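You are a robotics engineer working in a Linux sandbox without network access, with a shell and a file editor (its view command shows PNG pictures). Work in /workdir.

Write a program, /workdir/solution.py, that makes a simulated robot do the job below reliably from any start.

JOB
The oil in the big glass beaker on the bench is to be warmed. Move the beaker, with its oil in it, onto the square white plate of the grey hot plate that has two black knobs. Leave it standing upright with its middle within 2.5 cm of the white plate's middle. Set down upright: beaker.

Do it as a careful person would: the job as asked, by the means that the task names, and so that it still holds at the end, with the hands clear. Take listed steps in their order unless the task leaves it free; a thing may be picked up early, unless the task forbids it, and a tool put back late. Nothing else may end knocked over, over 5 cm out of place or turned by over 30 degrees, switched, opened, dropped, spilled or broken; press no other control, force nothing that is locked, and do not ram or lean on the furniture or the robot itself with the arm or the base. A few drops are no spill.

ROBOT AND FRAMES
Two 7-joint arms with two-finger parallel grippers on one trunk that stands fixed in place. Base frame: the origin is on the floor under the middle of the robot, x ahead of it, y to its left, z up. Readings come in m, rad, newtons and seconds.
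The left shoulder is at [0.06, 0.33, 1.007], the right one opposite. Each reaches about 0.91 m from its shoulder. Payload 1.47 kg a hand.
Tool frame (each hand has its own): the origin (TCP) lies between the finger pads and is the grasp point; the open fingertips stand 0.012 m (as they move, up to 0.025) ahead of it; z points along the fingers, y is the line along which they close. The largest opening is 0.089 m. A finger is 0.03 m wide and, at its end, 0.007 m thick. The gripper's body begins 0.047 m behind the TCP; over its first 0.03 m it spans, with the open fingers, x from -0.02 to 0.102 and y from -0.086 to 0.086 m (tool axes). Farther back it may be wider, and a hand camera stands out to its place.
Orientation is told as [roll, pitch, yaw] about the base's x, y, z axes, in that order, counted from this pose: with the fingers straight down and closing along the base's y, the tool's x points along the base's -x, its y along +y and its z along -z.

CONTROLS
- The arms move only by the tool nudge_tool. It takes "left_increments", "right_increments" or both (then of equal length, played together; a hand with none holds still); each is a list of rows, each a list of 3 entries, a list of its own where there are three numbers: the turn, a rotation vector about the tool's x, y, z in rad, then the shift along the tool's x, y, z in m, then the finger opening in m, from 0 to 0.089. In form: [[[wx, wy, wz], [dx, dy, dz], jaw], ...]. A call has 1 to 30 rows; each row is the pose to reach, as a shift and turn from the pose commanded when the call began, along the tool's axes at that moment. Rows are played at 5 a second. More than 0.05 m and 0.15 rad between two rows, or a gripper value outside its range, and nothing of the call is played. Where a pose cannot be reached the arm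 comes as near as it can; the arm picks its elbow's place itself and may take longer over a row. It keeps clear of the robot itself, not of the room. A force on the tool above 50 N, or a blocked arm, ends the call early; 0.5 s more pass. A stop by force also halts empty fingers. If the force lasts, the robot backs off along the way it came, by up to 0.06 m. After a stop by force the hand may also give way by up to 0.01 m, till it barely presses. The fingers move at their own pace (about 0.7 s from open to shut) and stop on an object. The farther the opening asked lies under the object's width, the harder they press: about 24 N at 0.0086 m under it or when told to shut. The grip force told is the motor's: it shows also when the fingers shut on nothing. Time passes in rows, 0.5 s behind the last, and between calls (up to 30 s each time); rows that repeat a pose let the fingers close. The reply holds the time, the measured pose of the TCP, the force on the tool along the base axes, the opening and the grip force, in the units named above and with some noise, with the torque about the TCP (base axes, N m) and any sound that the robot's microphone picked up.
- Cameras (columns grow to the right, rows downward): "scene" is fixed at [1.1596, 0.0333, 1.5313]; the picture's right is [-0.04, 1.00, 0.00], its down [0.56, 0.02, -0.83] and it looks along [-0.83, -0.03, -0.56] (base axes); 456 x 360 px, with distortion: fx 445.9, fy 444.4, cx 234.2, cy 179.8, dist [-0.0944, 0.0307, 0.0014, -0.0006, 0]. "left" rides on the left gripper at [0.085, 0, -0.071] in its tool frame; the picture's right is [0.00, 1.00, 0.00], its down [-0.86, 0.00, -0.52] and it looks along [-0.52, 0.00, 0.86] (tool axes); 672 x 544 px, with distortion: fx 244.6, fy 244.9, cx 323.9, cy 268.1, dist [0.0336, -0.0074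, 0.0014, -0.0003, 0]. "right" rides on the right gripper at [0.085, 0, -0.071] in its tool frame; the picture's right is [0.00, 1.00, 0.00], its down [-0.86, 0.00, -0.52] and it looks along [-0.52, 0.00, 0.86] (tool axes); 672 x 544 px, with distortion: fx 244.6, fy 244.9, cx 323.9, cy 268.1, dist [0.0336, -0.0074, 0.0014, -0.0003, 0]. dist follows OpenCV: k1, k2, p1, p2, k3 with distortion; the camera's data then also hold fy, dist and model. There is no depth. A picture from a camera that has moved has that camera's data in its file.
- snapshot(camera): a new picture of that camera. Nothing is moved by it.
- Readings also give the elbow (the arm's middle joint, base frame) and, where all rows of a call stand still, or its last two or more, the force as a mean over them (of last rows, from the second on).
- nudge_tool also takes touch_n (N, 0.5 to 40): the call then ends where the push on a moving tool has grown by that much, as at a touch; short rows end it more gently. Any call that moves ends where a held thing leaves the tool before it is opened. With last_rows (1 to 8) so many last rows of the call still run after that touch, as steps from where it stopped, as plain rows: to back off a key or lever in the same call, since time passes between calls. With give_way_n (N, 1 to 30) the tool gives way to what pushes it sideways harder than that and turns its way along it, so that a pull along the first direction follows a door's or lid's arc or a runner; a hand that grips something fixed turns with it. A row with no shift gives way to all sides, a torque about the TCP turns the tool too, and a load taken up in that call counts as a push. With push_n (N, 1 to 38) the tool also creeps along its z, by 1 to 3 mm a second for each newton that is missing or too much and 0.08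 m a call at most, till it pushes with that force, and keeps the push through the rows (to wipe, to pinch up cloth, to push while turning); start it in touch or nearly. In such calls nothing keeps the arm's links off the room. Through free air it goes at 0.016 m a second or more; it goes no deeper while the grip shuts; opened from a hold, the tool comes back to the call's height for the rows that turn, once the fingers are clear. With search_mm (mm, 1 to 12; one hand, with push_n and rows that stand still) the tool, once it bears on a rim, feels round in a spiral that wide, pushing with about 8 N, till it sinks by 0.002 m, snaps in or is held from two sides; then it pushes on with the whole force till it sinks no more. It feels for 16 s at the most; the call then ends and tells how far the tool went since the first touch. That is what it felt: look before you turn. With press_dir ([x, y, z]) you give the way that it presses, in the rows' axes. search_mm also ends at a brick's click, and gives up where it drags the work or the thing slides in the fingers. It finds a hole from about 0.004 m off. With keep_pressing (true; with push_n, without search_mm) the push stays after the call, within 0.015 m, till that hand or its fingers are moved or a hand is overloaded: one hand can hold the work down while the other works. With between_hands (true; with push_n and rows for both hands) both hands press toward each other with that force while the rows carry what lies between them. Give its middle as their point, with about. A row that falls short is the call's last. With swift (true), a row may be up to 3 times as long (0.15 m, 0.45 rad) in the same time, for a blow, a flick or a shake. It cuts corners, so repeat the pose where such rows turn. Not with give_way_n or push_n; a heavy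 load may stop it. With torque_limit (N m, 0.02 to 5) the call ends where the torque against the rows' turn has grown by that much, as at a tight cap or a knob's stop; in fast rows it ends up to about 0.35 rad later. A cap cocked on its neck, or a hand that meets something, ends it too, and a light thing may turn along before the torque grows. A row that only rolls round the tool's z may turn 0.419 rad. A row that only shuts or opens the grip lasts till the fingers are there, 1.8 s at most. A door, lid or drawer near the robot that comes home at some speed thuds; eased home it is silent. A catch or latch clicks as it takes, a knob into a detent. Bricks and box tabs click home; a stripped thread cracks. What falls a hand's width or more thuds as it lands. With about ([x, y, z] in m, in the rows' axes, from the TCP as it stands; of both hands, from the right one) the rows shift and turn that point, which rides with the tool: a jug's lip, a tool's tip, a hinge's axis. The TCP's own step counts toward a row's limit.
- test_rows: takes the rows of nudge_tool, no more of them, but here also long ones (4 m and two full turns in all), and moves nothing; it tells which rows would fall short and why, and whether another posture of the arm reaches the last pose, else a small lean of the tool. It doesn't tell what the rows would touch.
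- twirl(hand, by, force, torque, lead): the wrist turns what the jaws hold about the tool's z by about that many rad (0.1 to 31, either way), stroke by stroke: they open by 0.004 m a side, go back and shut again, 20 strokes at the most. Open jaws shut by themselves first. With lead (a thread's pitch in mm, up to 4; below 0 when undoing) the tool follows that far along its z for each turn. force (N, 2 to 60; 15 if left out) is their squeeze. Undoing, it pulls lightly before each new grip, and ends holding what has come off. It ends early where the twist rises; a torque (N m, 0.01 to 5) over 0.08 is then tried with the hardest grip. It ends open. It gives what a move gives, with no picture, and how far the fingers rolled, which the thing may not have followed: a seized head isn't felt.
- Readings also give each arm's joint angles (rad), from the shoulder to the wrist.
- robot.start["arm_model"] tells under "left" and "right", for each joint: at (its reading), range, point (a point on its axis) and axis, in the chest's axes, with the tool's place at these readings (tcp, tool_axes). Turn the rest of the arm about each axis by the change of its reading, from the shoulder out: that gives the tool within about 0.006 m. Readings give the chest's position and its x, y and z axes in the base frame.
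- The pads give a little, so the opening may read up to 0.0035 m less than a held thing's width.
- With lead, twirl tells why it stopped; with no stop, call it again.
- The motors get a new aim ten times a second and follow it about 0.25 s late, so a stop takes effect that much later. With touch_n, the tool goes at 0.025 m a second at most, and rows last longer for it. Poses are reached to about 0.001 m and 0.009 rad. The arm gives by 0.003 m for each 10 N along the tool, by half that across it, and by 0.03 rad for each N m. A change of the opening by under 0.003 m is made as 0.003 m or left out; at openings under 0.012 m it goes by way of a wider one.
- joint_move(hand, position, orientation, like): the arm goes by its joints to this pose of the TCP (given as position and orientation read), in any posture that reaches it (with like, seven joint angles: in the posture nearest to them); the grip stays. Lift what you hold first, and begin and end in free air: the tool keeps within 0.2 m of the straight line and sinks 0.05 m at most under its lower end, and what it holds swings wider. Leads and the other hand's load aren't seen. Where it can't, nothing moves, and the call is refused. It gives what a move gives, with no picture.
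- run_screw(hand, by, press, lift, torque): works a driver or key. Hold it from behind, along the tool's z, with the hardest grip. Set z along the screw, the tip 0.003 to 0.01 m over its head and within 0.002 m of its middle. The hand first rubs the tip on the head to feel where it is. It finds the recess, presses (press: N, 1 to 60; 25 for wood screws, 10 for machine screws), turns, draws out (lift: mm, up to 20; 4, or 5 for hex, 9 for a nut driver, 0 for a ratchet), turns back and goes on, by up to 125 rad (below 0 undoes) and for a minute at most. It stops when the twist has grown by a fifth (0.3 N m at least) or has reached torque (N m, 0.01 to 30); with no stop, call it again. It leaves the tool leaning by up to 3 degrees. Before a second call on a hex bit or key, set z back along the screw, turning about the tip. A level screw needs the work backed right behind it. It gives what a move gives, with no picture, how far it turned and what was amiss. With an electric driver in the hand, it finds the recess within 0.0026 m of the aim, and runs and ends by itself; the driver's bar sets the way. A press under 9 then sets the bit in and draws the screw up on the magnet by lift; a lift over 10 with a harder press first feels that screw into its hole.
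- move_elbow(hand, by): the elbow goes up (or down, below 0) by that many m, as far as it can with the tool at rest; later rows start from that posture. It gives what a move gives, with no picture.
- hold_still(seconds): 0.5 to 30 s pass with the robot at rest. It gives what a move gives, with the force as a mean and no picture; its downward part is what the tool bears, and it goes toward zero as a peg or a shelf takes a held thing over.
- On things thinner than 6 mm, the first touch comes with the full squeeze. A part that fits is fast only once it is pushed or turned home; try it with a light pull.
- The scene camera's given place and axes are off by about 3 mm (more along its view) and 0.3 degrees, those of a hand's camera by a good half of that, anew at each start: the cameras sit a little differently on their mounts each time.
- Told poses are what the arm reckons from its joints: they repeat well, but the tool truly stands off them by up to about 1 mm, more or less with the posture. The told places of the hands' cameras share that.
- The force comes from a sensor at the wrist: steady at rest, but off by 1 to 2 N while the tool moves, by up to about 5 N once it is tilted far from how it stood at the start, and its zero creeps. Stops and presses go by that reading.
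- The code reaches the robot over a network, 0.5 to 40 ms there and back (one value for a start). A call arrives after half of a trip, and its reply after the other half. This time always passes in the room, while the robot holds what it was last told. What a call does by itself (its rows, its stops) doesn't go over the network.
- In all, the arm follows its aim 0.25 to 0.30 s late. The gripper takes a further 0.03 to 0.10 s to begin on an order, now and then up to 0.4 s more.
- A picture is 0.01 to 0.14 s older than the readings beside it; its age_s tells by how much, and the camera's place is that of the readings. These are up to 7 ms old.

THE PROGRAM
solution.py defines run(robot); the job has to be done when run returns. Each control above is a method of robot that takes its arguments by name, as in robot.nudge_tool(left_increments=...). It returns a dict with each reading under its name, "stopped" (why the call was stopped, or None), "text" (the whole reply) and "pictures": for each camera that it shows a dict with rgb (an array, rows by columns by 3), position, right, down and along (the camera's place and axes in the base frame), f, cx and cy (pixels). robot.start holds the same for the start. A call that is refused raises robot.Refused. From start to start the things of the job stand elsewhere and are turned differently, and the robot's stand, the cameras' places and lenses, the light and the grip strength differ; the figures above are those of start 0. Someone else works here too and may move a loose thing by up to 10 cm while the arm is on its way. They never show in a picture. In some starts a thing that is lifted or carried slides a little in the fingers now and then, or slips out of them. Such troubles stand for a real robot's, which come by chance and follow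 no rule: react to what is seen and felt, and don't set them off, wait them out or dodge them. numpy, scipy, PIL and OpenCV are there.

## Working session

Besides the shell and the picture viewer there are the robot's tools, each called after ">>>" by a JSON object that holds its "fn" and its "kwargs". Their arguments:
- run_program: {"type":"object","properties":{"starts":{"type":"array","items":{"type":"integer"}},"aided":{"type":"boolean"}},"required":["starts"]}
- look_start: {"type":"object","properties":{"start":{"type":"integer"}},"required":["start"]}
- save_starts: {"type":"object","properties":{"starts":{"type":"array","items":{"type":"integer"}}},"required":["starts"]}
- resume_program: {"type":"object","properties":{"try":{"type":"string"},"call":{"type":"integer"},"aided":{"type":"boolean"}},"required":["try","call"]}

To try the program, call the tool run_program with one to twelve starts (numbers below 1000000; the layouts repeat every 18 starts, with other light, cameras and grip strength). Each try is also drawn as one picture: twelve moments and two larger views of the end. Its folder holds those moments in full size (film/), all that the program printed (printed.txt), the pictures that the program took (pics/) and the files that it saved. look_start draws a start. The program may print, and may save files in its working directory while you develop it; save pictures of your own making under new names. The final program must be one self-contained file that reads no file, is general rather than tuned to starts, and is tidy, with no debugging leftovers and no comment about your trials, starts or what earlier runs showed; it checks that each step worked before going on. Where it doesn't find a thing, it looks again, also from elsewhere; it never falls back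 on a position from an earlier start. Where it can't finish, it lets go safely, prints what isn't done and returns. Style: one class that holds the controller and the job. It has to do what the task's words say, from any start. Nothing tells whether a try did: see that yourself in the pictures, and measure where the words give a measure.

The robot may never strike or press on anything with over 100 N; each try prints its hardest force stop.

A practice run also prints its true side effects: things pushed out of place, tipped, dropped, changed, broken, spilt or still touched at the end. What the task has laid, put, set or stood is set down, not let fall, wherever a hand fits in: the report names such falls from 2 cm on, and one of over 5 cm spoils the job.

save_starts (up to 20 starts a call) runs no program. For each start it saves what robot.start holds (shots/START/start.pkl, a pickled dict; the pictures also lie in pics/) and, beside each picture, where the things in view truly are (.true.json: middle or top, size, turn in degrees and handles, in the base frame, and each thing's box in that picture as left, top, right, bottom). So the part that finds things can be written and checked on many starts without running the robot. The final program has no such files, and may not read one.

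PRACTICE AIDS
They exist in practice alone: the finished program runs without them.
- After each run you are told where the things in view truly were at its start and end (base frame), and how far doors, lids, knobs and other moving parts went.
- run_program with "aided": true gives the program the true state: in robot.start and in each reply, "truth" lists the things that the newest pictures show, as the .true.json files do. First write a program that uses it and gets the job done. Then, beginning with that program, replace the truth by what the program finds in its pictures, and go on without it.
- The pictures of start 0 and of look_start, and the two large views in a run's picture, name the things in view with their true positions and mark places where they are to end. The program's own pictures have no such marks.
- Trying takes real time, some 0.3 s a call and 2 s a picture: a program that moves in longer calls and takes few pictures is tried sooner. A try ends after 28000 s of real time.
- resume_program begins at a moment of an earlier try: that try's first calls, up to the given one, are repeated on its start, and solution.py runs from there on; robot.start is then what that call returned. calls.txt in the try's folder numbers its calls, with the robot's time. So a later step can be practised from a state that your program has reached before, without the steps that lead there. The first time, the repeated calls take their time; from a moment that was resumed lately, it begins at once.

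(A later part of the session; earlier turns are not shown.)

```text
start 6: the program ran to its end; ended at 60 s after 45 calls; force stops 0; side effects: none; picture: runs/005_start6/film.png
truly, at the start (base frame, m): beaker middle [0.529, 0.287, 0.923], turned -147.0 degrees; plate top [0.61, -0.15, 0.96], turned -90.0 degrees; stirrer plate heat dial middle [0.453, -0.105, 0.91], turned to 270.0 degrees (shut 270.0, open 0.0); stirrer plate stir dial middle [0.453, -0.195, 0.91], turned to 0.0 degrees (shut 0.0, open 180.0); stirrer plate middle [0.594, -0.15, 0.91], turned -90.0 degrees
truly, at the end (base frame, m): beaker middle [0.608, -0.151, 1.023], turned -149.0 degrees; stirrer plate stir dial middle [0.453, -0.195, 0.91], turned to 0.0 degrees (shut 0.0, open 180.0); stirrer plate heat dial middle [0.453, -0.105, 0.91], turned to 270.0 degrees (shut 270.0, open 0.0); stirrer plate middle [0.594, -0.15, 0.91], turned -90.0 degrees; lock nut middle [0.72, -0.34, 0.864], turned -42.0 degrees; oil seal middle [0.76, -0.22, 0.865], turned -102.0 degrees; spacer middle [0.74, -0.08, 0.866], turned 23.0 degrees; lock nut middle [0.77, -0.3, 0.864], turned -57.0 degrees; lock nut middle [0.71, -0.41, 0.864], turned -177.0 degrees; oil seal middle [0.8, -0.15, 0.865], turned -142.0 degrees
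truly, parts that move: stirrer plate heat dial turns from 270 (shut) to 0 (open) degrees: 270 at the start, 270 to 270 on the way, 270 at the end; stirrer plate stir dial turns from 0 (shut) to 180 (open) degrees: 0 at the start, 0 to 0 on the way, 0 at the end
3, 0.08, 0.02] gap 0.0076 27.1 [0.48, 0.041, 0.941] 2 -148.0 []
set 23.7 stopped in row 10 (left hand): the force on the tool changed by as much as was asked; the  [0.4494, 0.0703, 0.9636] F [-0.7, 0.4, -3.6] T [0.07, 0.0, 0.01] gap 0.0076 27.9 [0.48, 0.04, 0.923] 1 -148.0 []
settle 24.6  [0.4491, 0.0706, 0.9636] F [0.6, 0.1, -1.4] T [0.0, -0.05, 0.05] gap 0.0076 28.7 [0.48, 0.04, 0.923] 1 -149.0 []
grip 26.2  [0.4491, 0.0703, 0.9624] F [-0.1, 0.4, 0.2] T [-0.05, -0.01, 0.02] gap 0.0405 0.0 [0.48, 0.04, 0.923] 0 -149.0 []
up 27.9  [0.4489, 0.0707, 1.0172] F [-0.4, -0.1, 0.3] T [0.03, -0.05, 0.01] gap 0.0405 0.1 [0.48, 0.04, 0.923] 0 -149.0 []
park 31.7  [0.3307, 0.4001, 1.1992] F [-0.4, 0.0, 0.5] T [0.0, -0.05, 0.0] gap 0.0887 0.0 [0.48, 0.04, 0.923] 0 -149.0 []
over 35.3  [0.4424, 0.0164, 1.0701] F [0.1, 0.2, 0.1] T [-0.05, 0.03, 0.0] gap 0.0401 0.1 [0.48, 0.04, 0.923] 0 -149.0 []
low 36.9  [0.4431, 0.0157, 1.0143] F [0.4, 0.6, -0.1] T [-0.09, 0.06, 0.0] gap 0.0401 0.1 [0.48, 0.04, 0.923] 0 -149.0 []
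down 39.9  [0.4432, 0.0162, 0.9624] F [0.1, 0.3, 0.3] T [-0.03, 0.01, 0.0] gap 0.0401 0.0 [0.48, 0.04, 0.923] 0 -149.0 []
grip 41.4  [0.4432, 0.0164, 0.9625] F [-0.3, 0.8, 0.2] T [0.03, -0.17, 0.04] gap 0.0076 27.4 [0.48, 0.039, 0.923] 0 -149.0 []
lift 42.8  [0.4428, 0.0162, 0.9818] F [0.0, 0.4, -4.8] T [-0.17, 0.16, 0.0] gap 0.0076 27.8 [0.478, 0.039, 0.94] 2 -149.0 []
still 43.8  [0.4428, 0.0162, 0.9815] F [-0.1, 0.3, -4.8] T [-0.16, 0.14, 0.01] gap 0.0076 28.3 [0.478, 0.039, 0.94] 2 -149.0 []
lift2 46.4  [0.4431, 0.0154, 1.0826] F [0.2, 0.4, -4.6] T [-0.17, 0.19, 0.0] gap 0.0076 27.9 [0.479, 0.039, 1.041] 1 -149.0 []
carry 50.8  [0.5719, -0.1747, 1.0812] F [0.1, 0.4, -4.8] T [-0.18, 0.19, 0.0] gap 0.0076 27.9 [0.608, -0.152, 1.04] 1 -149.0 []
set 53.0 stopped in row 8 (right hand): the force on the tool changed by as much as was asked; the  [0.5721, -0.1738, 1.0646] F [-0.1, 0.6, -4.1] T [-0.18, 0.14, 0.01] gap 0.0076 28.4 [0.608, -0.151, 1.023] 1 -149.0 []
settle 54.0  [0.5725, -0.174, 1.0651] F [-0.3, 0.3, -1.3] T [-0.15, -0.01, -0.03] gap 0.0076 27.8 [0.608, -0.151, 1.024] 2 -150.0 []
grip 55.5  [0.5723, -0.1739, 1.0638] F [0.0, 0.6, 0.0] T [-0.09, 0.0, 0.0] gap 0.0395 0.1 [0.608, -0.151, 1.023] 0 -149.0 []
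up 57.3  [0.5727, -0.1731, 1.1168] F [0.2, 0.6, -0.1] T [-0.09, 0.02, 0.0] gap 0.0395 0.1 [0.608, -0.151, 1.023] 0 -149.0 []
away 60.3  [0.4903, -0.2003, 1.1795] F [0.0, 0.2, 0.0] T [-0.03, 0.0, 0.0] gap 0.0887 0.1 [0.608, -0.151, 1.023] 0 -149.0 []

start 7: the program ran to its end; ended at 60 s after 45 calls; force stops 0; side effects: none; picture: runs/005_start7/film.png
truly, at the start (base frame, m): beaker middle [0.458, 0.315, 0.923], turned 172.0 degrees; plate top [0.61, -0.15, 0.96], turned -90.0 degrees; stirrer plate heat dial middle [0.453, -0.105, 0.91], turned to 270.0 degrees (shut 270.0, open 0.0); stirrer plate stir dial middle [0.453, -0.195, 0.91], turned to 0.0 degrees (shut 0.0, open 180.0); stirrer plate middle [0.594, -0.15, 0.91], turned -90.0 degrees
truly, at the end (base frame, m): beaker middle [0.609, -0.15, 1.023], turned 171.0 degrees; stirrer plate stir dial middle [0.453, -0.195, 0.91], turned to 0.0 degrees (shut 0.0, open 180.0); stirrer plate heat dial middle [0.453, -0.105, 0.91], turned to 270.0 degrees (shut 270.0, open 0.0); stirrer plate middle [0.594, -0.15, 0.91], turned -90.0 degrees; lock nut middle [0.72, -0.34, 0.864], turned -42.0 degrees; oil seal middle [0.76, -0.22, 0.865], turned -102.0 degrees; spacer middle [0.74, -0.08, 0.866], turned 23.0 degrees; lock nut middle [0.77, -0.3, 0.864], turned -57.0 degrees; lock nut middle [0.71, -0.41, 0.864], turned -177.0 degrees; oil seal middle [0.8, -0.15, 0.865], turned -142.0 degrees
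truly, parts that move: stirrer plate heat dial turns from 270 (shut) to 0 (open) degrees: 270 at the start, 270 to 270 on the way, 270 at the end; stirrer plate stir dial turns from 0 (shut) to 180 (open) degrees: 0 at the start, 0 to 0 on the way, 0 at the end
11, 0.09, 0.0] gap 0.0082 27.6 [0.481, 0.041, 0.943] 1 172.0 []
set 23.5 stopped in row 10 (left hand): the force on the tool changed by as much as was asked; the  [0.4486, 0.0707, 0.9633] F [-0.4, 0.1, -3.2] T [0.06, 0.0, 0.0] gap 0.0082 27.7 [0.48, 0.041, 0.923] 1 171.0 []
settle 24.5  [0.4492, 0.0704, 0.9639] F [-0.2, 0.0, -1.2] T [-0.12, -0.12, -0.01] gap 0.0082 27.9 [0.48, 0.04, 0.923] 1 171.0 []
grip 25.8  [0.4488, 0.0699, 0.9624] F [-0.1, 0.0, -0.2] T [0.0, -0.01, 0.0] gap 0.0394 0.1 [0.48, 0.041, 0.923] 0 171.0 []
up 27.6  [0.4487, 0.0711, 1.017] F [-0.1, 0.1, -0.3] T [-0.02, -0.02, -0.01] gap 0.0394 0.0 [0.48, 0.041, 0.923] 0 171.0 []
park 31.3  [0.3284, 0.3996, 1.2001] F [-0.2, 0.1, 0.0] T [-0.01, -0.03, -0.01] gap 0.0887 0.0 [0.48, 0.041, 0.923] 0 171.0 []
over 34.9  [0.4432, 0.0167, 1.0698] F [0.0, -0.1, -0.2] T [0.01, -0.01, 0.0] gap 0.0405 0.0 [0.48, 0.041, 0.923] 0 171.0 []
low 36.4  [0.442, 0.0177, 1.0149] F [-0.2, -0.2, 0.0] T [0.03, -0.03, 0.0] gap 0.0405 0.0 [0.48, 0.041, 0.923] 0 171.0 []
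down 39.4  [0.4441, 0.0167, 0.9624] F [0.1, -0.1, 0.0] T [0.02, 0.01, 0.0] gap 0.0405 0.0 [0.48, 0.041, 0.923] 0 171.0 []
grip 41.0  [0.4436, 0.0168, 0.9623] F [-0.4, 0.3, 0.1] T [0.09, -0.1, 0.02] gap 0.0071 28.0 [0.48, 0.041, 0.923] 0 171.0 []
lift 42.5  [0.4428, 0.0174, 0.9819] F [-0.5, -0.2, -4.7] T [-0.07, 0.08, 0.0] gap 0.0071 28.2 [0.479, 0.041, 0.941] 2 171.0 []
still 43.5  [0.4428, 0.0173, 0.9814] F [-0.2, -0.2, -4.7] T [-0.08, 0.12, -0.01] gap 0.0071 28.0 [0.479, 0.041, 0.94] 2 171.0 []
lift2 46.0  [0.4434, 0.0172, 1.0819] F [-0.4, -0.1, -4.7] T [-0.1, 0.11, 0.0] gap 0.0071 27.9 [0.479, 0.041, 1.041] 2 171.0 []
carry 50.4  [0.5725, -0.1747, 1.0831] F [-0.3, 0.1, -4.7] T [-0.13, 0.13, 0.0] gap 0.0071 28.2 [0.608, -0.151, 1.042] 1 171.0 []
set 52.9 stopped in row 10 (right hand): the force on the tool changed by as much as was asked; the [0.573, -0.1741, 1.0633] F [0.2, -0.3, -3.4] T [-0.02, 0.08, 0.0] gap 0.0071 27.6 [0.609, -0.15, 1.023] 1 171.0 []
settle 53.9  [0.5726, -0.1736, 1.0634] F [-0.7, -0.8, -1.4] T [0.04, -0.01, 0.01] gap 0.0071 27.9 [0.609, -0.15, 1.023] 1 171.0 []
grip 55.4  [0.5728, -0.1734, 1.0624] F [0.1, -0.2, -0.1] T [0.03, 0.0, 0.01] gap 0.0401 0.0 [0.609, -0.15, 1.023] 0 171.0 []
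up 57.2  [0.5731, -0.1739, 1.1168] F [-0.1, -0.2, -0.3] T [0.03, -0.01, 0.0] gap 0.0401 0.0 [0.609, -0.15, 1.023] 0 171.0 []
away 60.1  [0.4901, -0.2, 1.1803] F [0.2, -0.4, -0.1] T [0.07, 0.04, 0.0] gap 0.0884 0.1 [0.609, -0.15, 1.023] 0 171.0 []

start 8: the program ran to its end; ended at 38 s after 27 calls; force stops 0; side effects: none; picture: runs/005_start8/film.png
truly, at the start (base frame, m): beaker middle [0.447, 0.181, 0.923], turned 40.0 degrees; plate top [0.61, -0.1, 0.96], turned -90.0 degrees; stirrer plate stir dial middle [0.453, -0.145, 0.91], turned to 0.0 degrees (shut 0.0, open 180.0); stirrer plate heat dial middle [0.453, -0.055, 0.91], turned to 270.0 degrees (shut 270.0, open 0.0)
truly, at the end (base frame, m): beaker middle [0.61, -0.101, 1.023], turned 40.0 degrees; plate top [0.61, -0.1, 0.96], turned -90.0 degrees; stirrer plate stir dial middle [0.453, -0.145, 0.91], turned to 0.0 degrees (shut 0.0, open 180.0); stirrer plate heat dial middle [0.453, -0.055, 0.91], turned to 270.0 degrees (shut 270.0, open 0.0); stirrer plate middle [0.594, -0.1, 0.91], turned -90.0 degrees; lock nut middle [0.72, -0.29, 0.864], turned -42.0 degrees; oil seal middle [0.76, -0.17, 0.865], turned -102.0 degrees; spacer middle [0.74, -0.03, 0.866], turned 23.0 degrees; lock nut middle [0.77, -0.25, 0.864], turned -57.0 degrees; lock nut middle [0.71, -0.36, 0.864], turned -177.0 degrees; oil seal middle [0.8, -0.1, 0.865], turned -142.0 degrees
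truly, parts that move: stirrer plate stir dial turns from 0 (shut) to 180 (open) degrees: 0 at the start, 0 to 0 on the way, 0 at the end; stirrer plate heat dial turns from 270 (shut) to 0 (open) degrees: 270 at the start, 270 to 270 on the way, 270 at the end
look 2.6  [0.5103, -0.1497, 1.1497] F [0.0, -0.1, 0.0] T [0.02, -0.01, 0.0] gap 0.0888 0.1 [0.447, 0.181, 0.923] 0 40.0 []
park 5.2  [0.33, 0.4002, 1.1995] F [0.3, -0.6, 0.0] T [0.08, 0.03, 0.01] gap 0.0888 0.1 [0.447, 0.181, 0.923] 0 40.0 []
over 8.6  [0.4102, 0.1573, 1.0705] F [0.1, 0.0, 0.1] T [-0.01, 0.02, 0.0] gap 0.0405 0.1 [0.447, 0.181, 0.923] 0 40.0 []
low 10.3  [0.4097, 0.157, 1.0147] F [0.0, 0.1, 0.1] T [-0.01, 0.0, 0.0] gap 0.0405 0.0 [0.447, 0.181, 0.923] 0 40.0 []
down 13.3  [0.4093, 0.1569, 0.9616] F [0.0, 0.1, 0.0] T [-0.01, 0.0, 0.0] gap 0.0405 0.1 [0.447, 0.181, 0.923] 0 40.0 []
grip 15.0  [0.4097, 0.1574, 0.962] F [-0.3, -0.3, -0.1] T [0.11, -0.13, 0.0] gap 0.0071 28.3 [0.447, 0.18, 0.923] 0 39.0 []
lift 16.3  [0.4098, 0.1567, 0.9817] F [0.0, 0.0, -4.9] T [-0.1, 0.17, 0.0] gap 0.0071 27.9 [0.446, 0.179, 0.941] 2 39.0 []
still 17.4  [0.41, 0.1569, 0.9818] F [0.2, 0.0, -5.0] T [-0.1, 0.2, 0.0] gap 0.0071 28.3 [0.446, 0.179, 0.941] 2 39.0 []
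lift2 20.0  [0.41, 0.1568, 1.0822] F [0.0, 0.1, -4.8] T [-0.12, 0.17, -0.01] gap 0.0071 27.8 [0.446, 0.18, 1.042] 1 39.0 []
carry 25.9  [0.5739, -0.1235, 1.0825] F [0.0, 0.0, -4.8] T [-0.11, 0.17, 0.0] gap 0.0071 28.1 [0.611, -0.101, 1.042] 1 39.0 []
set 28.4 stopped in row 9 (right hand): the force on the tool changed by as much as was asked; the  [0.5731, -0.1234, 1.0629] F [-0.3, -0.1, -3.3] T [-0.04, 0.11, 0.01] gap 0.0071 27.7 [0.61, -0.1, 1.023] 1 40.0 []
settle 29.4  [0.5731, -0.1232, 1.0632] F [-0.5, 0.3, -2.8] T [0.02, 0.05, 0.04] gap 0.0071 27.1 [0.61, -0.1, 1.023] 1 40.0 []
settle 30.4  [0.5732, -0.1231, 1.0633] F [-0.4, 0.1, -0.6] T [0.08, -0.08, 0.01] gap 0.0071 28.6 [0.61, -0.1, 1.023] 1 40.0 []
grip 32.9  [0.573, -0.1234, 1.063] F [-0.1, -0.3, -0.3] T [0.04, -0.01, 0.0] gap 0.0396 0.1 [0.61, -0.101, 1.023] 0 40.0 []
up 34.6  [0.5737, -0.123, 1.1155] F [-0.1, 0.0, -0.3] T [0.01, -0.02, 0.0] gap 0.0396 0.1 [0.61, -0.101, 1.023] 0 40.0 []
away 37.7  [0.4905, -0.1499, 1.1805] F [-0.2, -0.1, -0.4] T [0.02, -0.02, 0.0] gap 0.0888 0.1 [0.61, -0.101, 1.023] 0 40.0 []

start 10: the program ran to its end; ended at 60 s after 45 calls; force stops 0; side effects: none; picture: runs/005_start10/film.png
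truly, at the start (base frame, m): beaker middle [0.542, 0.323, 0.923], turned -154.0 degrees; plate top [0.56, -0.15, 0.96], turned -90.0 degrees; stirrer plate heat dial middle [0.403, -0.105, 0.91], turned to 270.0 degrees (shut 270.0, open 0.0); stirrer plate stir dial middle [0.403, -0.195, 0.91], turned to 0.0 degrees (shut 0.0, open 180.0); stirrer plate middle [0.544, -0.15, 0.91], turned -90.0 degrees
truly, at the end (base frame, m): beaker middle [0.558, -0.15, 1.023], turned -158.0 degrees; stirrer plate stir dial middle [0.403, -0.195, 0.91], turned to 0.0 degrees (shut 0.0, open 180.0); stirrer plate heat dial middle [0.403, -0.105, 0.91], turned to 270.0 degrees (shut 270.0, open 0.0); stirrer plate middle [0.544, -0.15, 0.91], turned -90.0 degrees; lock nut middle [0.67, -0.34, 0.864], turned -42.0 degrees; oil seal middle [0.71, -0.22, 0.865], turned -102.0 degrees; spacer middle [0.69, -0.08, 0.866], turned 23.0 degrees; lock nut middle [0.72, -0.3, 0.864], turned -57.0 degrees; lock nut middle [0.66, -0.41, 0.864], turned -177.0 degrees; oil seal middle [0.75, -0.15, 0.865], turned -142.0 degrees
truly, parts that move: stirrer plate heat dial turns from 270 (shut) to 0 (open) degrees: 270 at the start, 270 to 270 on the way, 270 at the end; stirrer plate stir dial turns from 0 (shut) to 180 (open) degrees: 0 at the start, 0 to 0 on the way, 0 at the end
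T [0.15, 0.14, 0.0] gap 0.0072 27.9 [0.478, 0.041, 0.939] 2 -159.0 []
set 22.5 stopped in row 9 (left hand): the force on the tool changed by as much as was asked; the c [0.4488, 0.0713, 0.9664] F [-0.1, -0.1, -3.2] T [0.08, 0.03, 0.01] gap 0.0072 27.8 [0.48, 0.041, 0.923] 1 -158.0 []
settle 23.4  [0.4493, 0.0706, 0.9672] F [-0.5, 0.1, -0.5] T [-0.12, -0.07, -0.02] gap 0.0072 27.7 [0.48, 0.041, 0.923] 1 -158.0 []
grip 25.9  [0.4484, 0.0716, 0.9666] F [0.2, -0.3, 0.0] T [0.05, 0.02, 0.0] gap 0.04 0.1 [0.48, 0.041, 0.923] 0 -158.0 []
up 27.4  [0.4488, 0.0695, 1.0161] F [0.0, -0.2, -0.1] T [0.02, -0.01, 0.0] gap 0.04 0.0 [0.48, 0.041, 0.923] 0 -158.0 []
park 31.2  [0.3317, 0.4015, 1.1993] F [0.2, -0.2, -0.1] T [0.02, 0.02, 0.0] gap 0.0887 0.1 [0.48, 0.041, 0.923] 0 -158.0 []
over 34.7  [0.4433, 0.0177, 1.0702] F [-0.2, 0.1, 0.2] T [-0.01, -0.03, 0.0] gap 0.0403 0.1 [0.48, 0.041, 0.923] 0 -158.0 []
low 36.3  [0.4434, 0.0163, 1.0153] F [0.1, 0.1, 0.1] T [-0.01, 0.0, 0.0] gap 0.0403 0.0 [0.48, 0.041, 0.923] 0 -158.0 []
down 39.3  [0.4428, 0.0173, 0.9617] F [0.3, 0.0, 0.0] T [0.0, 0.04, 0.0] gap 0.0403 0.1 [0.48, 0.041, 0.923] 0 -158.0 []
grip 40.9  [0.443, 0.0177, 0.9621] F [-0.5, 0.3, 0.1] T [0.04, -0.12, 0.02] gap 0.0064 27.7 [0.479, 0.042, 0.923] 0 -157.0 []
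lift 42.2  [0.4425, 0.0172, 0.9814] F [0.3, 0.0, -4.6] T [-0.12, 0.21, 0.0] gap 0.0064 28.1 [0.478, 0.041, 0.941] 2 -157.0 []
still 43.2  [0.4429, 0.0174, 0.9815] F [0.2, 0.1, -4.6] T [-0.11, 0.19, -0.01] gap 0.0064 27.8 [0.478, 0.041, 0.941] 2 -157.0 []
lift2 45.8  [0.4425, 0.0167, 1.0826] F [0.2, 0.2, -4.6] T [-0.14, 0.2, 0.0] gap 0.0064 28.5 [0.478, 0.04, 1.04] 2 -158.0 []
carry 49.8  [0.523, -0.1743, 1.0817] F [0.1, 0.2, -4.4] T [-0.13, 0.19, 0.0] gap 0.0064 27.7 [0.558, -0.151, 1.039] 2 -158.0 []
set 52.2 stopped in row 9 (right hand): the force on the tool changed by as much as was asked; the  [0.5227, -0.1737, 1.0656] F [-0.1, 0.0, -3.5] T [-0.08, 0.11, 0.0] gap 0.0064 27.5 [0.558, -0.15, 1.023] 1 -158.0 []
settle 53.1  [0.5228, -0.1736, 1.0661] F [-1.0, -0.6, 0.0] T [0.06, -0.02, 0.02] gap 0.0064 27.8 [0.558, -0.15, 1.023] 1 -158.0 []
grip 55.5  [0.5227, -0.1738, 1.0657] F [0.1, 0.3, 0.1] T [-0.03, 0.03, 0.0] gap 0.04 0.1 [0.558, -0.15, 1.023] 0 -158.0 []
up 57.2  [0.5234, -0.1734, 1.1154] F [0.2, 0.1, 0.0] T [-0.02, 0.04, 0.0] gap 0.04 0.2 [0.558, -0.15, 1.023] 0 -158.0 []
away 60.2  [0.4402, -0.1987, 1.1807] F [0.3, 0.2, 0.0] T [-0.02, 0.04, 0.0] gap 0.0887 0.0 [0.558, -0.15, 1.023] 0 -158.0 []

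start 11: the program ran to its end; ended at 61 s after 45 calls; force stops 0; side effects: none; picture: runs/005_start11/film.png
truly, at the start (base frame, m): beaker middle [0.544, 0.22, 0.923], turned 160.0 degrees; plate top [0.61, -0.2, 0.96], turned -90.0 degrees; stirrer plate heat dial middle [0.453, -0.155, 0.91], turned to 270.0 degrees (shut 270.0, open 0.0); stirrer plate stir dial middle [0.453, -0.245, 0.91], turned to 0.0 degrees (shut 0.0, open 180.0)
truly, at the end (base frame, m): beaker middle [0.608, -0.198, 1.023], turned 163.0 degrees; stirrer plate stir dial middle [0.453, -0.245, 0.91], turned to 0.0 degrees (shut 0.0, open 180.0); stirrer plate heat dial middle [0.453, -0.155, 0.91], turned to 270.0 degrees (shut 270.0, open 0.0); stirrer plate middle [0.594, -0.2, 0.91], turned -90.0 degrees; lock nut middle [0.72, -0.39, 0.864], turned -42.0 degrees; oil seal middle [0.76, -0.27, 0.865], turned -102.0 degrees; spacer middle [0.74, -0.13, 0.866], turned 23.0 degrees; lock nut middle [0.77, -0.35, 0.864], turned -57.0 degrees; lock nut middle [0.71, -0.46, 0.864], turned -177.0 degrees; oil seal middle [0.8, -0.2, 0.865], turned -142.0 degrees
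truly, parts that move: stirrer plate heat dial turns from 270 (shut) to 0 (open) degrees: 270 at the start, 270 to 270 on the way, 270 at the end; stirrer plate stir dial turns from 0 (shut) to 180 (open) degrees: 0 at the start, 0 to 0 on the way, 0 at the end
0.3, -4.6] T [0.1, 0.13, 0.01] gap 0.0059 22.7 [0.479, -0.01, 0.941] 1 160.0 []
set 23.4 stopped in row 10 (left hand): the force on the tool changed by as much as was asked; the  [0.4483, 0.021, 0.9632] F [-0.4, 0.4, -2.1] T [0.01, 0.02, 0.01] gap 0.0059 23.1 [0.48, -0.01, 0.923] 1 160.0 []
settle 24.4  [0.4483, 0.021, 0.9627] F [-0.3, 0.2, -1.0] T [-0.15, -0.04, -0.01] gap 0.0059 22.8 [0.48, -0.01, 0.923] 0 160.0 []
grip 25.9  [0.4484, 0.021, 0.9618] F [0.1, 0.2, -0.1] T [-0.03, 0.01, 0.0] gap 0.04 0.0 [0.48, -0.01, 0.923] 0 160.0 []
up 27.6  [0.4486, 0.0204, 1.0171] F [0.3, 0.0, -0.4] T [0.01, 0.04, 0.01] gap 0.04 0.0 [0.48, -0.01, 0.923] 0 160.0 []
park 31.8  [0.3296, 0.4006, 1.1995] F [0.0, 0.0, -0.2] T [0.0, -0.02, 0.01] gap 0.0888 0.2 [0.48, -0.01, 0.923] 0 160.0 []
over 35.1  [0.4427, -0.0335, 1.0701] F [0.2, -0.3, 0.0] T [0.05, 0.02, 0.01] gap 0.04 0.1 [0.48, -0.01, 0.923] 0 160.0 []
low 36.7  [0.4432, -0.0345, 1.0145] F [0.1, -0.2, 0.3] T [0.04, 0.01, 0.0] gap 0.04 0.0 [0.48, -0.01, 0.923] 0 160.0 []
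down 39.7  [0.4427, -0.033, 0.9626] F [0.1, -0.1, 0.1] T [0.01, 0.02, 0.0] gap 0.04 0.0 [0.48, -0.01, 0.923] 0 160.0 []
grip 41.2  [0.4428, -0.0333, 0.9626] F [0.2, -1.0, 0.3] T [0.07, -0.03, -0.03] gap 0.0048 22.4 [0.479, -0.008, 0.923] 0 163.0 []
lift 42.6  [0.4432, -0.0336, 0.982] F [0.2, 0.0, -4.3] T [-0.11, 0.18, -0.01] gap 0.0048 22.0 [0.478, -0.009, 0.941] 2 163.0 []
still 43.6  [0.4432, -0.034, 0.9814] F [0.3, -0.2, -4.6] T [-0.07, 0.2, 0.0] gap 0.0048 21.7 [0.478, -0.009, 0.94] 2 163.0 []
lift2 46.1  [0.4424, -0.034, 1.0823] F [-0.2, 0.1, -4.4] T [-0.14, 0.15, 0.0] gap 0.0048 21.7 [0.478, -0.009, 1.041] 1 163.0 []
carry 50.5  [0.5731, -0.2243, 1.0812] F [-0.1, 0.1, -4.5] T [-0.11, 0.16, 0.0] gap 0.0048 21.6 [0.609, -0.199, 1.04] 1 163.0 []
set 53.0 stopped in row 10 (right hand): the force on the tool changed by as much as was asked; the [0.573, -0.2228, 1.0638] F [-0.5, -0.6, -2.5] T [0.01, 0.04, 0.0] gap 0.0048 21.5 [0.609, -0.198, 1.023] 1 163.0 []
settle 53.9  [0.5731, -0.2229, 1.0637] F [-1.0, -0.6, -0.7] T [0.07, -0.03, 0.02] gap 0.0048 22.1 [0.609, -0.198, 1.023] 1 163.0 []
grip 55.9  [0.5729, -0.2231, 1.0637] F [0.0, -0.1, 0.1] T [0.02, 0.0, 0.0] gap 0.04 0.0 [0.608, -0.198, 1.023] 0 163.0 []
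up 57.6  [0.5731, -0.2239, 1.1153] F [0.1, -0.2, 0.0] T [0.04, 0.02, 0.0] gap 0.04 0.0 [0.608, -0.198, 1.023] 0 163.0 []
away 60.6  [0.4909, -0.2499, 1.18] F [0.2, -0.2, -0.2] T [0.05, 0.02, 0.0] gap 0.0888 0.1 [0.608, -0.198, 1.023] 0 163.0 []

start 13: the program ran to its end; ended at 63 s after 46 calls; force stops 0; side effects: none; picture: runs/005_start13/film.png
truly, at the start (base frame, m): beaker middle [0.578, 0.094, 0.923], turned 49.0 degrees; plate top [0.66, -0.2, 0.96], turned -90.0 degrees; stirrer plate heat dial middle [0.503, -0.155, 0.91], turned to 270.0 degrees (shut 270.0, open 0.0); stirrer plate stir dial middle [0.503, -0.245, 0.91], turned to 0.0 degrees (shut 0.0, open 180.0)
truly, at the end (base frame, m): beaker middle [0.658, -0.201, 1.023], turned 52.0 degrees; stirrer plate stir dial middle [0.503, -0.245, 0.91], turned to 0.0 degrees (shut 0.0, open 180.0); stirrer plate heat dial middle [0.503, -0.155, 0.91], turned to 270.0 degrees (shut 270.0, open 0.0); stirrer plate middle [0.644, -0.2, 0.91], turned -90.0 degrees; lock nut middle [0.77, -0.39, 0.864], turned -42.0 degrees; oil seal middle [0.81, -0.27, 0.865], turned -102.0 degrees; spacer middle [0.79, -0.13, 0.866], turned 23.0 degrees; lock nut middle [0.82, -0.35, 0.864], turned -57.0 degrees; lock nut middle [0.76, -0.46, 0.864], turned -177.0 degrees; oil seal middle [0.85, -0.2, 0.865], turned -142.0 degrees
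truly, parts that move: stirrer plate heat dial turns from 270 (shut) to 0 (open) degrees: 270 at the start, 270 to 270 on the way, 270 at the end; stirrer plate stir dial turns from 0 (shut) to 180 (open) degrees: 0 at the start, 0 to 0 on the way, 0 at the end
 changed by as much as was asked; the  [0.4488, 0.0208, 0.9631] F [-0.2, -0.2, -3.0] T [0.07, 0.05, 0.01] gap 0.0056 27.6 [0.481, -0.008, 0.923] 0 51.0 []
settle 23.6  [0.4491, 0.0207, 0.9634] F [0.0, 0.0, -0.6] T [-0.08, -0.05, 0.01] gap 0.0056 26.8 [0.482, -0.008, 0.923] 1 51.0 []
grip 25.2  [0.4484, 0.021, 0.9618] F [-0.1, -0.1, 0.3] T [0.02, -0.02, -0.01] gap 0.0399 0.0 [0.481, -0.008, 0.923] 0 51.0 []
up 27.0  [0.4487, 0.0202, 1.017] F [0.0, -0.2, 0.0] T [0.02, 0.0, -0.01] gap 0.0399 0.0 [0.481, -0.008, 0.923] 0 51.0 []
park 31.2  [0.3308, 0.4018, 1.1979] F [0.0, -0.3, 0.2] T [0.03, 0.0, -0.01] gap 0.0888 0.1 [0.481, -0.008, 0.923] 0 51.0 []
over 34.6  [0.4437, -0.0313, 1.0693] F [0.1, 0.1, 0.5] T [-0.01, 0.01, 0.01] gap 0.0399 0.0 [0.481, -0.008, 0.923] 0 51.0 []
low 36.2  [0.4443, -0.0327, 1.0157] F [0.4, 0.4, 0.0] T [-0.06, 0.05, 0.0] gap 0.0399 0.0 [0.481, -0.008, 0.923] 0 51.0 []
down 39.3  [0.4445, -0.0319, 0.9617] F [0.1, 0.2, 0.3] T [-0.04, 0.01, 0.01] gap 0.0399 0.0 [0.481, -0.008, 0.923] 0 51.0 []
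grip 40.9  [0.4444, -0.0317, 0.9617] F [-0.6, 0.1, 0.5] T [-0.06, -0.11, 0.02] gap 0.004 26.2 [0.481, -0.008, 0.923] 0 51.0 []
lift 42.3  [0.4441, -0.0324, 0.9821] F [-0.1, 0.1, -4.6] T [-0.12, 0.14, 0.01] gap 0.004 25.9 [0.48, -0.009, 0.942] 2 51.0 []
still 43.4  [0.4441, -0.0323, 0.9818] F [-0.2, 0.1, -4.5] T [-0.12, 0.13, 0.01] gap 0.004 26.1 [0.48, -0.009, 0.941] 2 51.0 []
lift2 46.0  [0.4438, -0.0311, 1.0822] F [0.3, 0.3, -4.4] T [-0.16, 0.2, 0.0] gap 0.004 25.9 [0.48, -0.008, 1.042] 1 51.0 []
carry 50.8  [0.6231, -0.2246, 1.0821] F [0.2, 0.1, -4.4] T [-0.12, 0.18, 0.01] gap 0.004 26.6 [0.659, -0.201, 1.042] 1 51.0 []
set 53.5 stopped in row 10 (right hand): the force on the tool changed by as much as was asked; the [0.6224, -0.2236, 1.0624] F [0.4, 0.3, -2.9] T [-0.05, 0.06, 0.01] gap 0.004 26.1 [0.659, -0.201, 1.023] 1 51.0 []
settle 54.5  [0.6227, -0.2238, 1.0628] F [0.5, 0.1, -2.0] T [-0.1, 0.0, -0.01] gap 0.004 26.6 [0.659, -0.201, 1.023] 1 51.0 []
settle 55.5  [0.6228, -0.2241, 1.0626] F [-1.4, -0.2, 0.8] T [-0.11, -0.06, 0.0] gap 0.004 26.0 [0.659, -0.201, 1.023] 1 51.0 []
grip 57.9  [0.6227, -0.2247, 1.0622] F [0.0, 0.3, 0.3] T [-0.05, -0.01, 0.0] gap 0.0399 0.1 [0.658, -0.201, 1.023] 0 52.0 []
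up 59.7  [0.624, -0.2221, 1.1156] F [0.1, 0.3, 0.1] T [-0.04, 0.0, 0.01] gap 0.0399 0.0 [0.658, -0.201, 1.023] 0 52.0 []
away 62.7  [0.5397, -0.2505, 1.1802] F [0.1, 0.4, 0.2] T [-0.07, 0.0, 0.01] gap 0.0888 0.1 [0.658, -0.201, 1.023] 0 52.0 []
```

```bash
cd /workdir && head -12 runs/005_start1/printed.txt | cut -c1-220; grep -l MOVED runs/005*/printed.txt; grep lift2 runs/005_start1/printed.txt; ls runs/005_start1 runs/005_start1/film; for s in 4 10; do echo $s; cut -c1-200 runs/005_start$s/printed.txt | sed -n 6,10p; done
```

```text
look 2.0  [0.4596, -0.2503, 1.1504] F [0.1, 0.2, 0.0] T [-0.03, 0.01, 0.01] gap 0.0888 0.1 [0.482, 0.212, 0.923] 0 15.0 []
park 3.7  [0.3601, -0.33, 1.1992] F [0.4, 0.1, -0.2] T [-0.01, 0.06, 0.0] gap 0.0888 0.1 [0.482, 0.212, 0.923] 0 15.0 []
over 6.1  [0.4505, 0.2432, 1.0697] F [-0.2, 0.0, 0.1] T [-0.01, -0.03, 0.0] gap 0.0396 0.0 [0.482, 0.212, 0.923] 0 15.0 []
low 7.6  [0.4506, 0.2424, 1.015] F [0.0, 0.3, -0.3] T [-0.05, -0.01, 0.01] gap 0.0399 0.0 [0.482, 0.212, 0.923] 0 15.0 []
down 10.6  [0.4503, 0.2424, 0.9623] F [-0.1, -0.1, -0.1] T [0.01, -0.02, -0.01] gap 0.0396 0.0 [0.482, 0.212, 0.923] 0 15.0 []
grip 12.2  [0.4502, 0.2424, 0.9624] F [-0.8, 0.0, 0.2] T [-0.12, -0.1, -0.05] gap 0.0056 25.2 [0.482, 0.212, 0.923] 0 15.0 []
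lift 13.5  [0.4508, 0.2429, 0.9824] F [-0.1, -0.1, -4.9] T [0.15, 0.13, -0.02] gap 0.0056 25.7 [0.482, 0.214, 0.941] 2 16.0 []
still 14.5  [0.4507, 0.2428, 0.982] F [-0.1, -0.2, -4.8] T [0.16, 0.12, -0.02] gap 0.0056 25.1 [0.482, 0.214, 0.941] 2 16.0 []
carry 18.7  [0.449, 0.0208, 0.9835] F [0.0, -0.1, -4.7] T [0.15, 0.15, -0.01] gap 0.004 24.5 [0.48, -0.009, 0.941] 1 12.0 []
set 21.3 stopped in row 10 (left hand): the force on the tool changed by as much as was asked; the  [0.4498, 0.0206, 0.9638] F [0.0, 0.1, -2.3] T [0.04, 0.01, -0.01] gap 0.004 24.1 [0.481, -0.01, 0.923] 0 11.0 []
settle 22.2  [0.4494, 0.0208, 0.9643] F [0.1, 0.0, -1.0] T [-0.1, -0.08, 0.0] gap 0.004 24.0 [0.481, -0.01, 0.923] 0 11.0 []
grip 23.5  [0.4493, 0.0205, 0.9622] F [-0.1, 0.0, 0.1] T [-0.01, -0.02, -0.01] gap 0.0399 0.0 [0.48, -0.009, 0.923] 0 11.0 []
lift2 43.3 stopped in row 8 (right hand): the held thing left the tool; the commanded pose is now the [0.4432, -0.0331, 1.0679] F [-0.2, 0.1, -0.2] T [0.0, -0.02, 0.0] gap 0.0 20.9 [0.453, -0.054, 0.923] 0 1.0 []
runs/005_start1:
calls.txt
film
film.png
pics
printed.txt
shots.pkl
solution.py

runs/005_start1/film:
00_0s.png
01_6s.png
02_12s.png
03_19s.png
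04_19s.png
05_25s.png
06_39s.png
07_47s.png
08_47s.png
09_54s.png
10_57s.png
11_57s.png
4
grip 13.0  [0.5237, 0.2841, 0.9624] F [-0.8, 0.4, 0.1] T [-0.08, -0.08, -0.02] gap 0.0076 28.2 [0.555, 0.253, 0.923] 0 -5.0 []
lift 14.3  [0.5246, 0.2834, 0.982] F [0.0, 0.0, -4.7] T [0.13, 0.13, 0.0] gap 0.0076 27.4 [0.555, 0.254, 0.941] 2 -5.0 []
still 15.3  [0.5245, 0.2833, 0.9818] F [0.0, 0.0, -4.6] T [0.13, 0.13, 0.0] gap 0.0076 27.8 [0.555, 0.254, 0.941] 2 -5.0 []
carry 19.5  [0.4488, 0.071, 0.9817] F [-0.1, -0.2, -4.5] T [0.17, 0.12, 0.0] gap 0.0076 27.9 [0.479, 0.041, 0.941] 1 -5.0 []
set 21.9 stopped in row 10 (left hand): the force on the tool changed by as much as was asked; the  [0.448, 0.0699, 0.9629] F [0.3, 0.1, -3.1] T [0.06, 0.04, 0.02] gap 0.0076 27.8 [0.479, 0.04, 0.923]
10
grip 12.6  [0.5101, 0.3541, 0.9617] F [-0.8, 0.4, 0.7] T [-0.12, -0.12, -0.02] gap 0.0075 27.6 [0.541, 0.324, 0.923] 0 -154.0 []
lift 13.9  [0.5104, 0.3534, 0.9819] F [0.2, -0.2, -4.8] T [0.16, 0.16, 0.0] gap 0.0075 27.7 [0.541, 0.324, 0.941] 2 -154.0 []
still 15.0  [0.5105, 0.3535, 0.9818] F [0.0, -0.2, -4.8] T [0.18, 0.13, 0.0] gap 0.0075 27.5 [0.541, 0.324, 0.941] 2 -154.0 []
carry 20.1  [0.4473, 0.0706, 0.9831] F [0.0, -0.1, -4.6] T [0.15, 0.14, 0.0] gap 0.0072 27.9 [0.478, 0.041, 0.939] 2 -159.0 []
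set 22.5 stopped in row 9 (left hand): the force on the tool changed by as much as was asked; the c [0.4488, 0.0713, 0.9664] F [-0.1, -0.1, -3.2] T [0.08, 0.03, 0.01] gap 0.0072 27.8 [0.48, 0.041, 0.9
```

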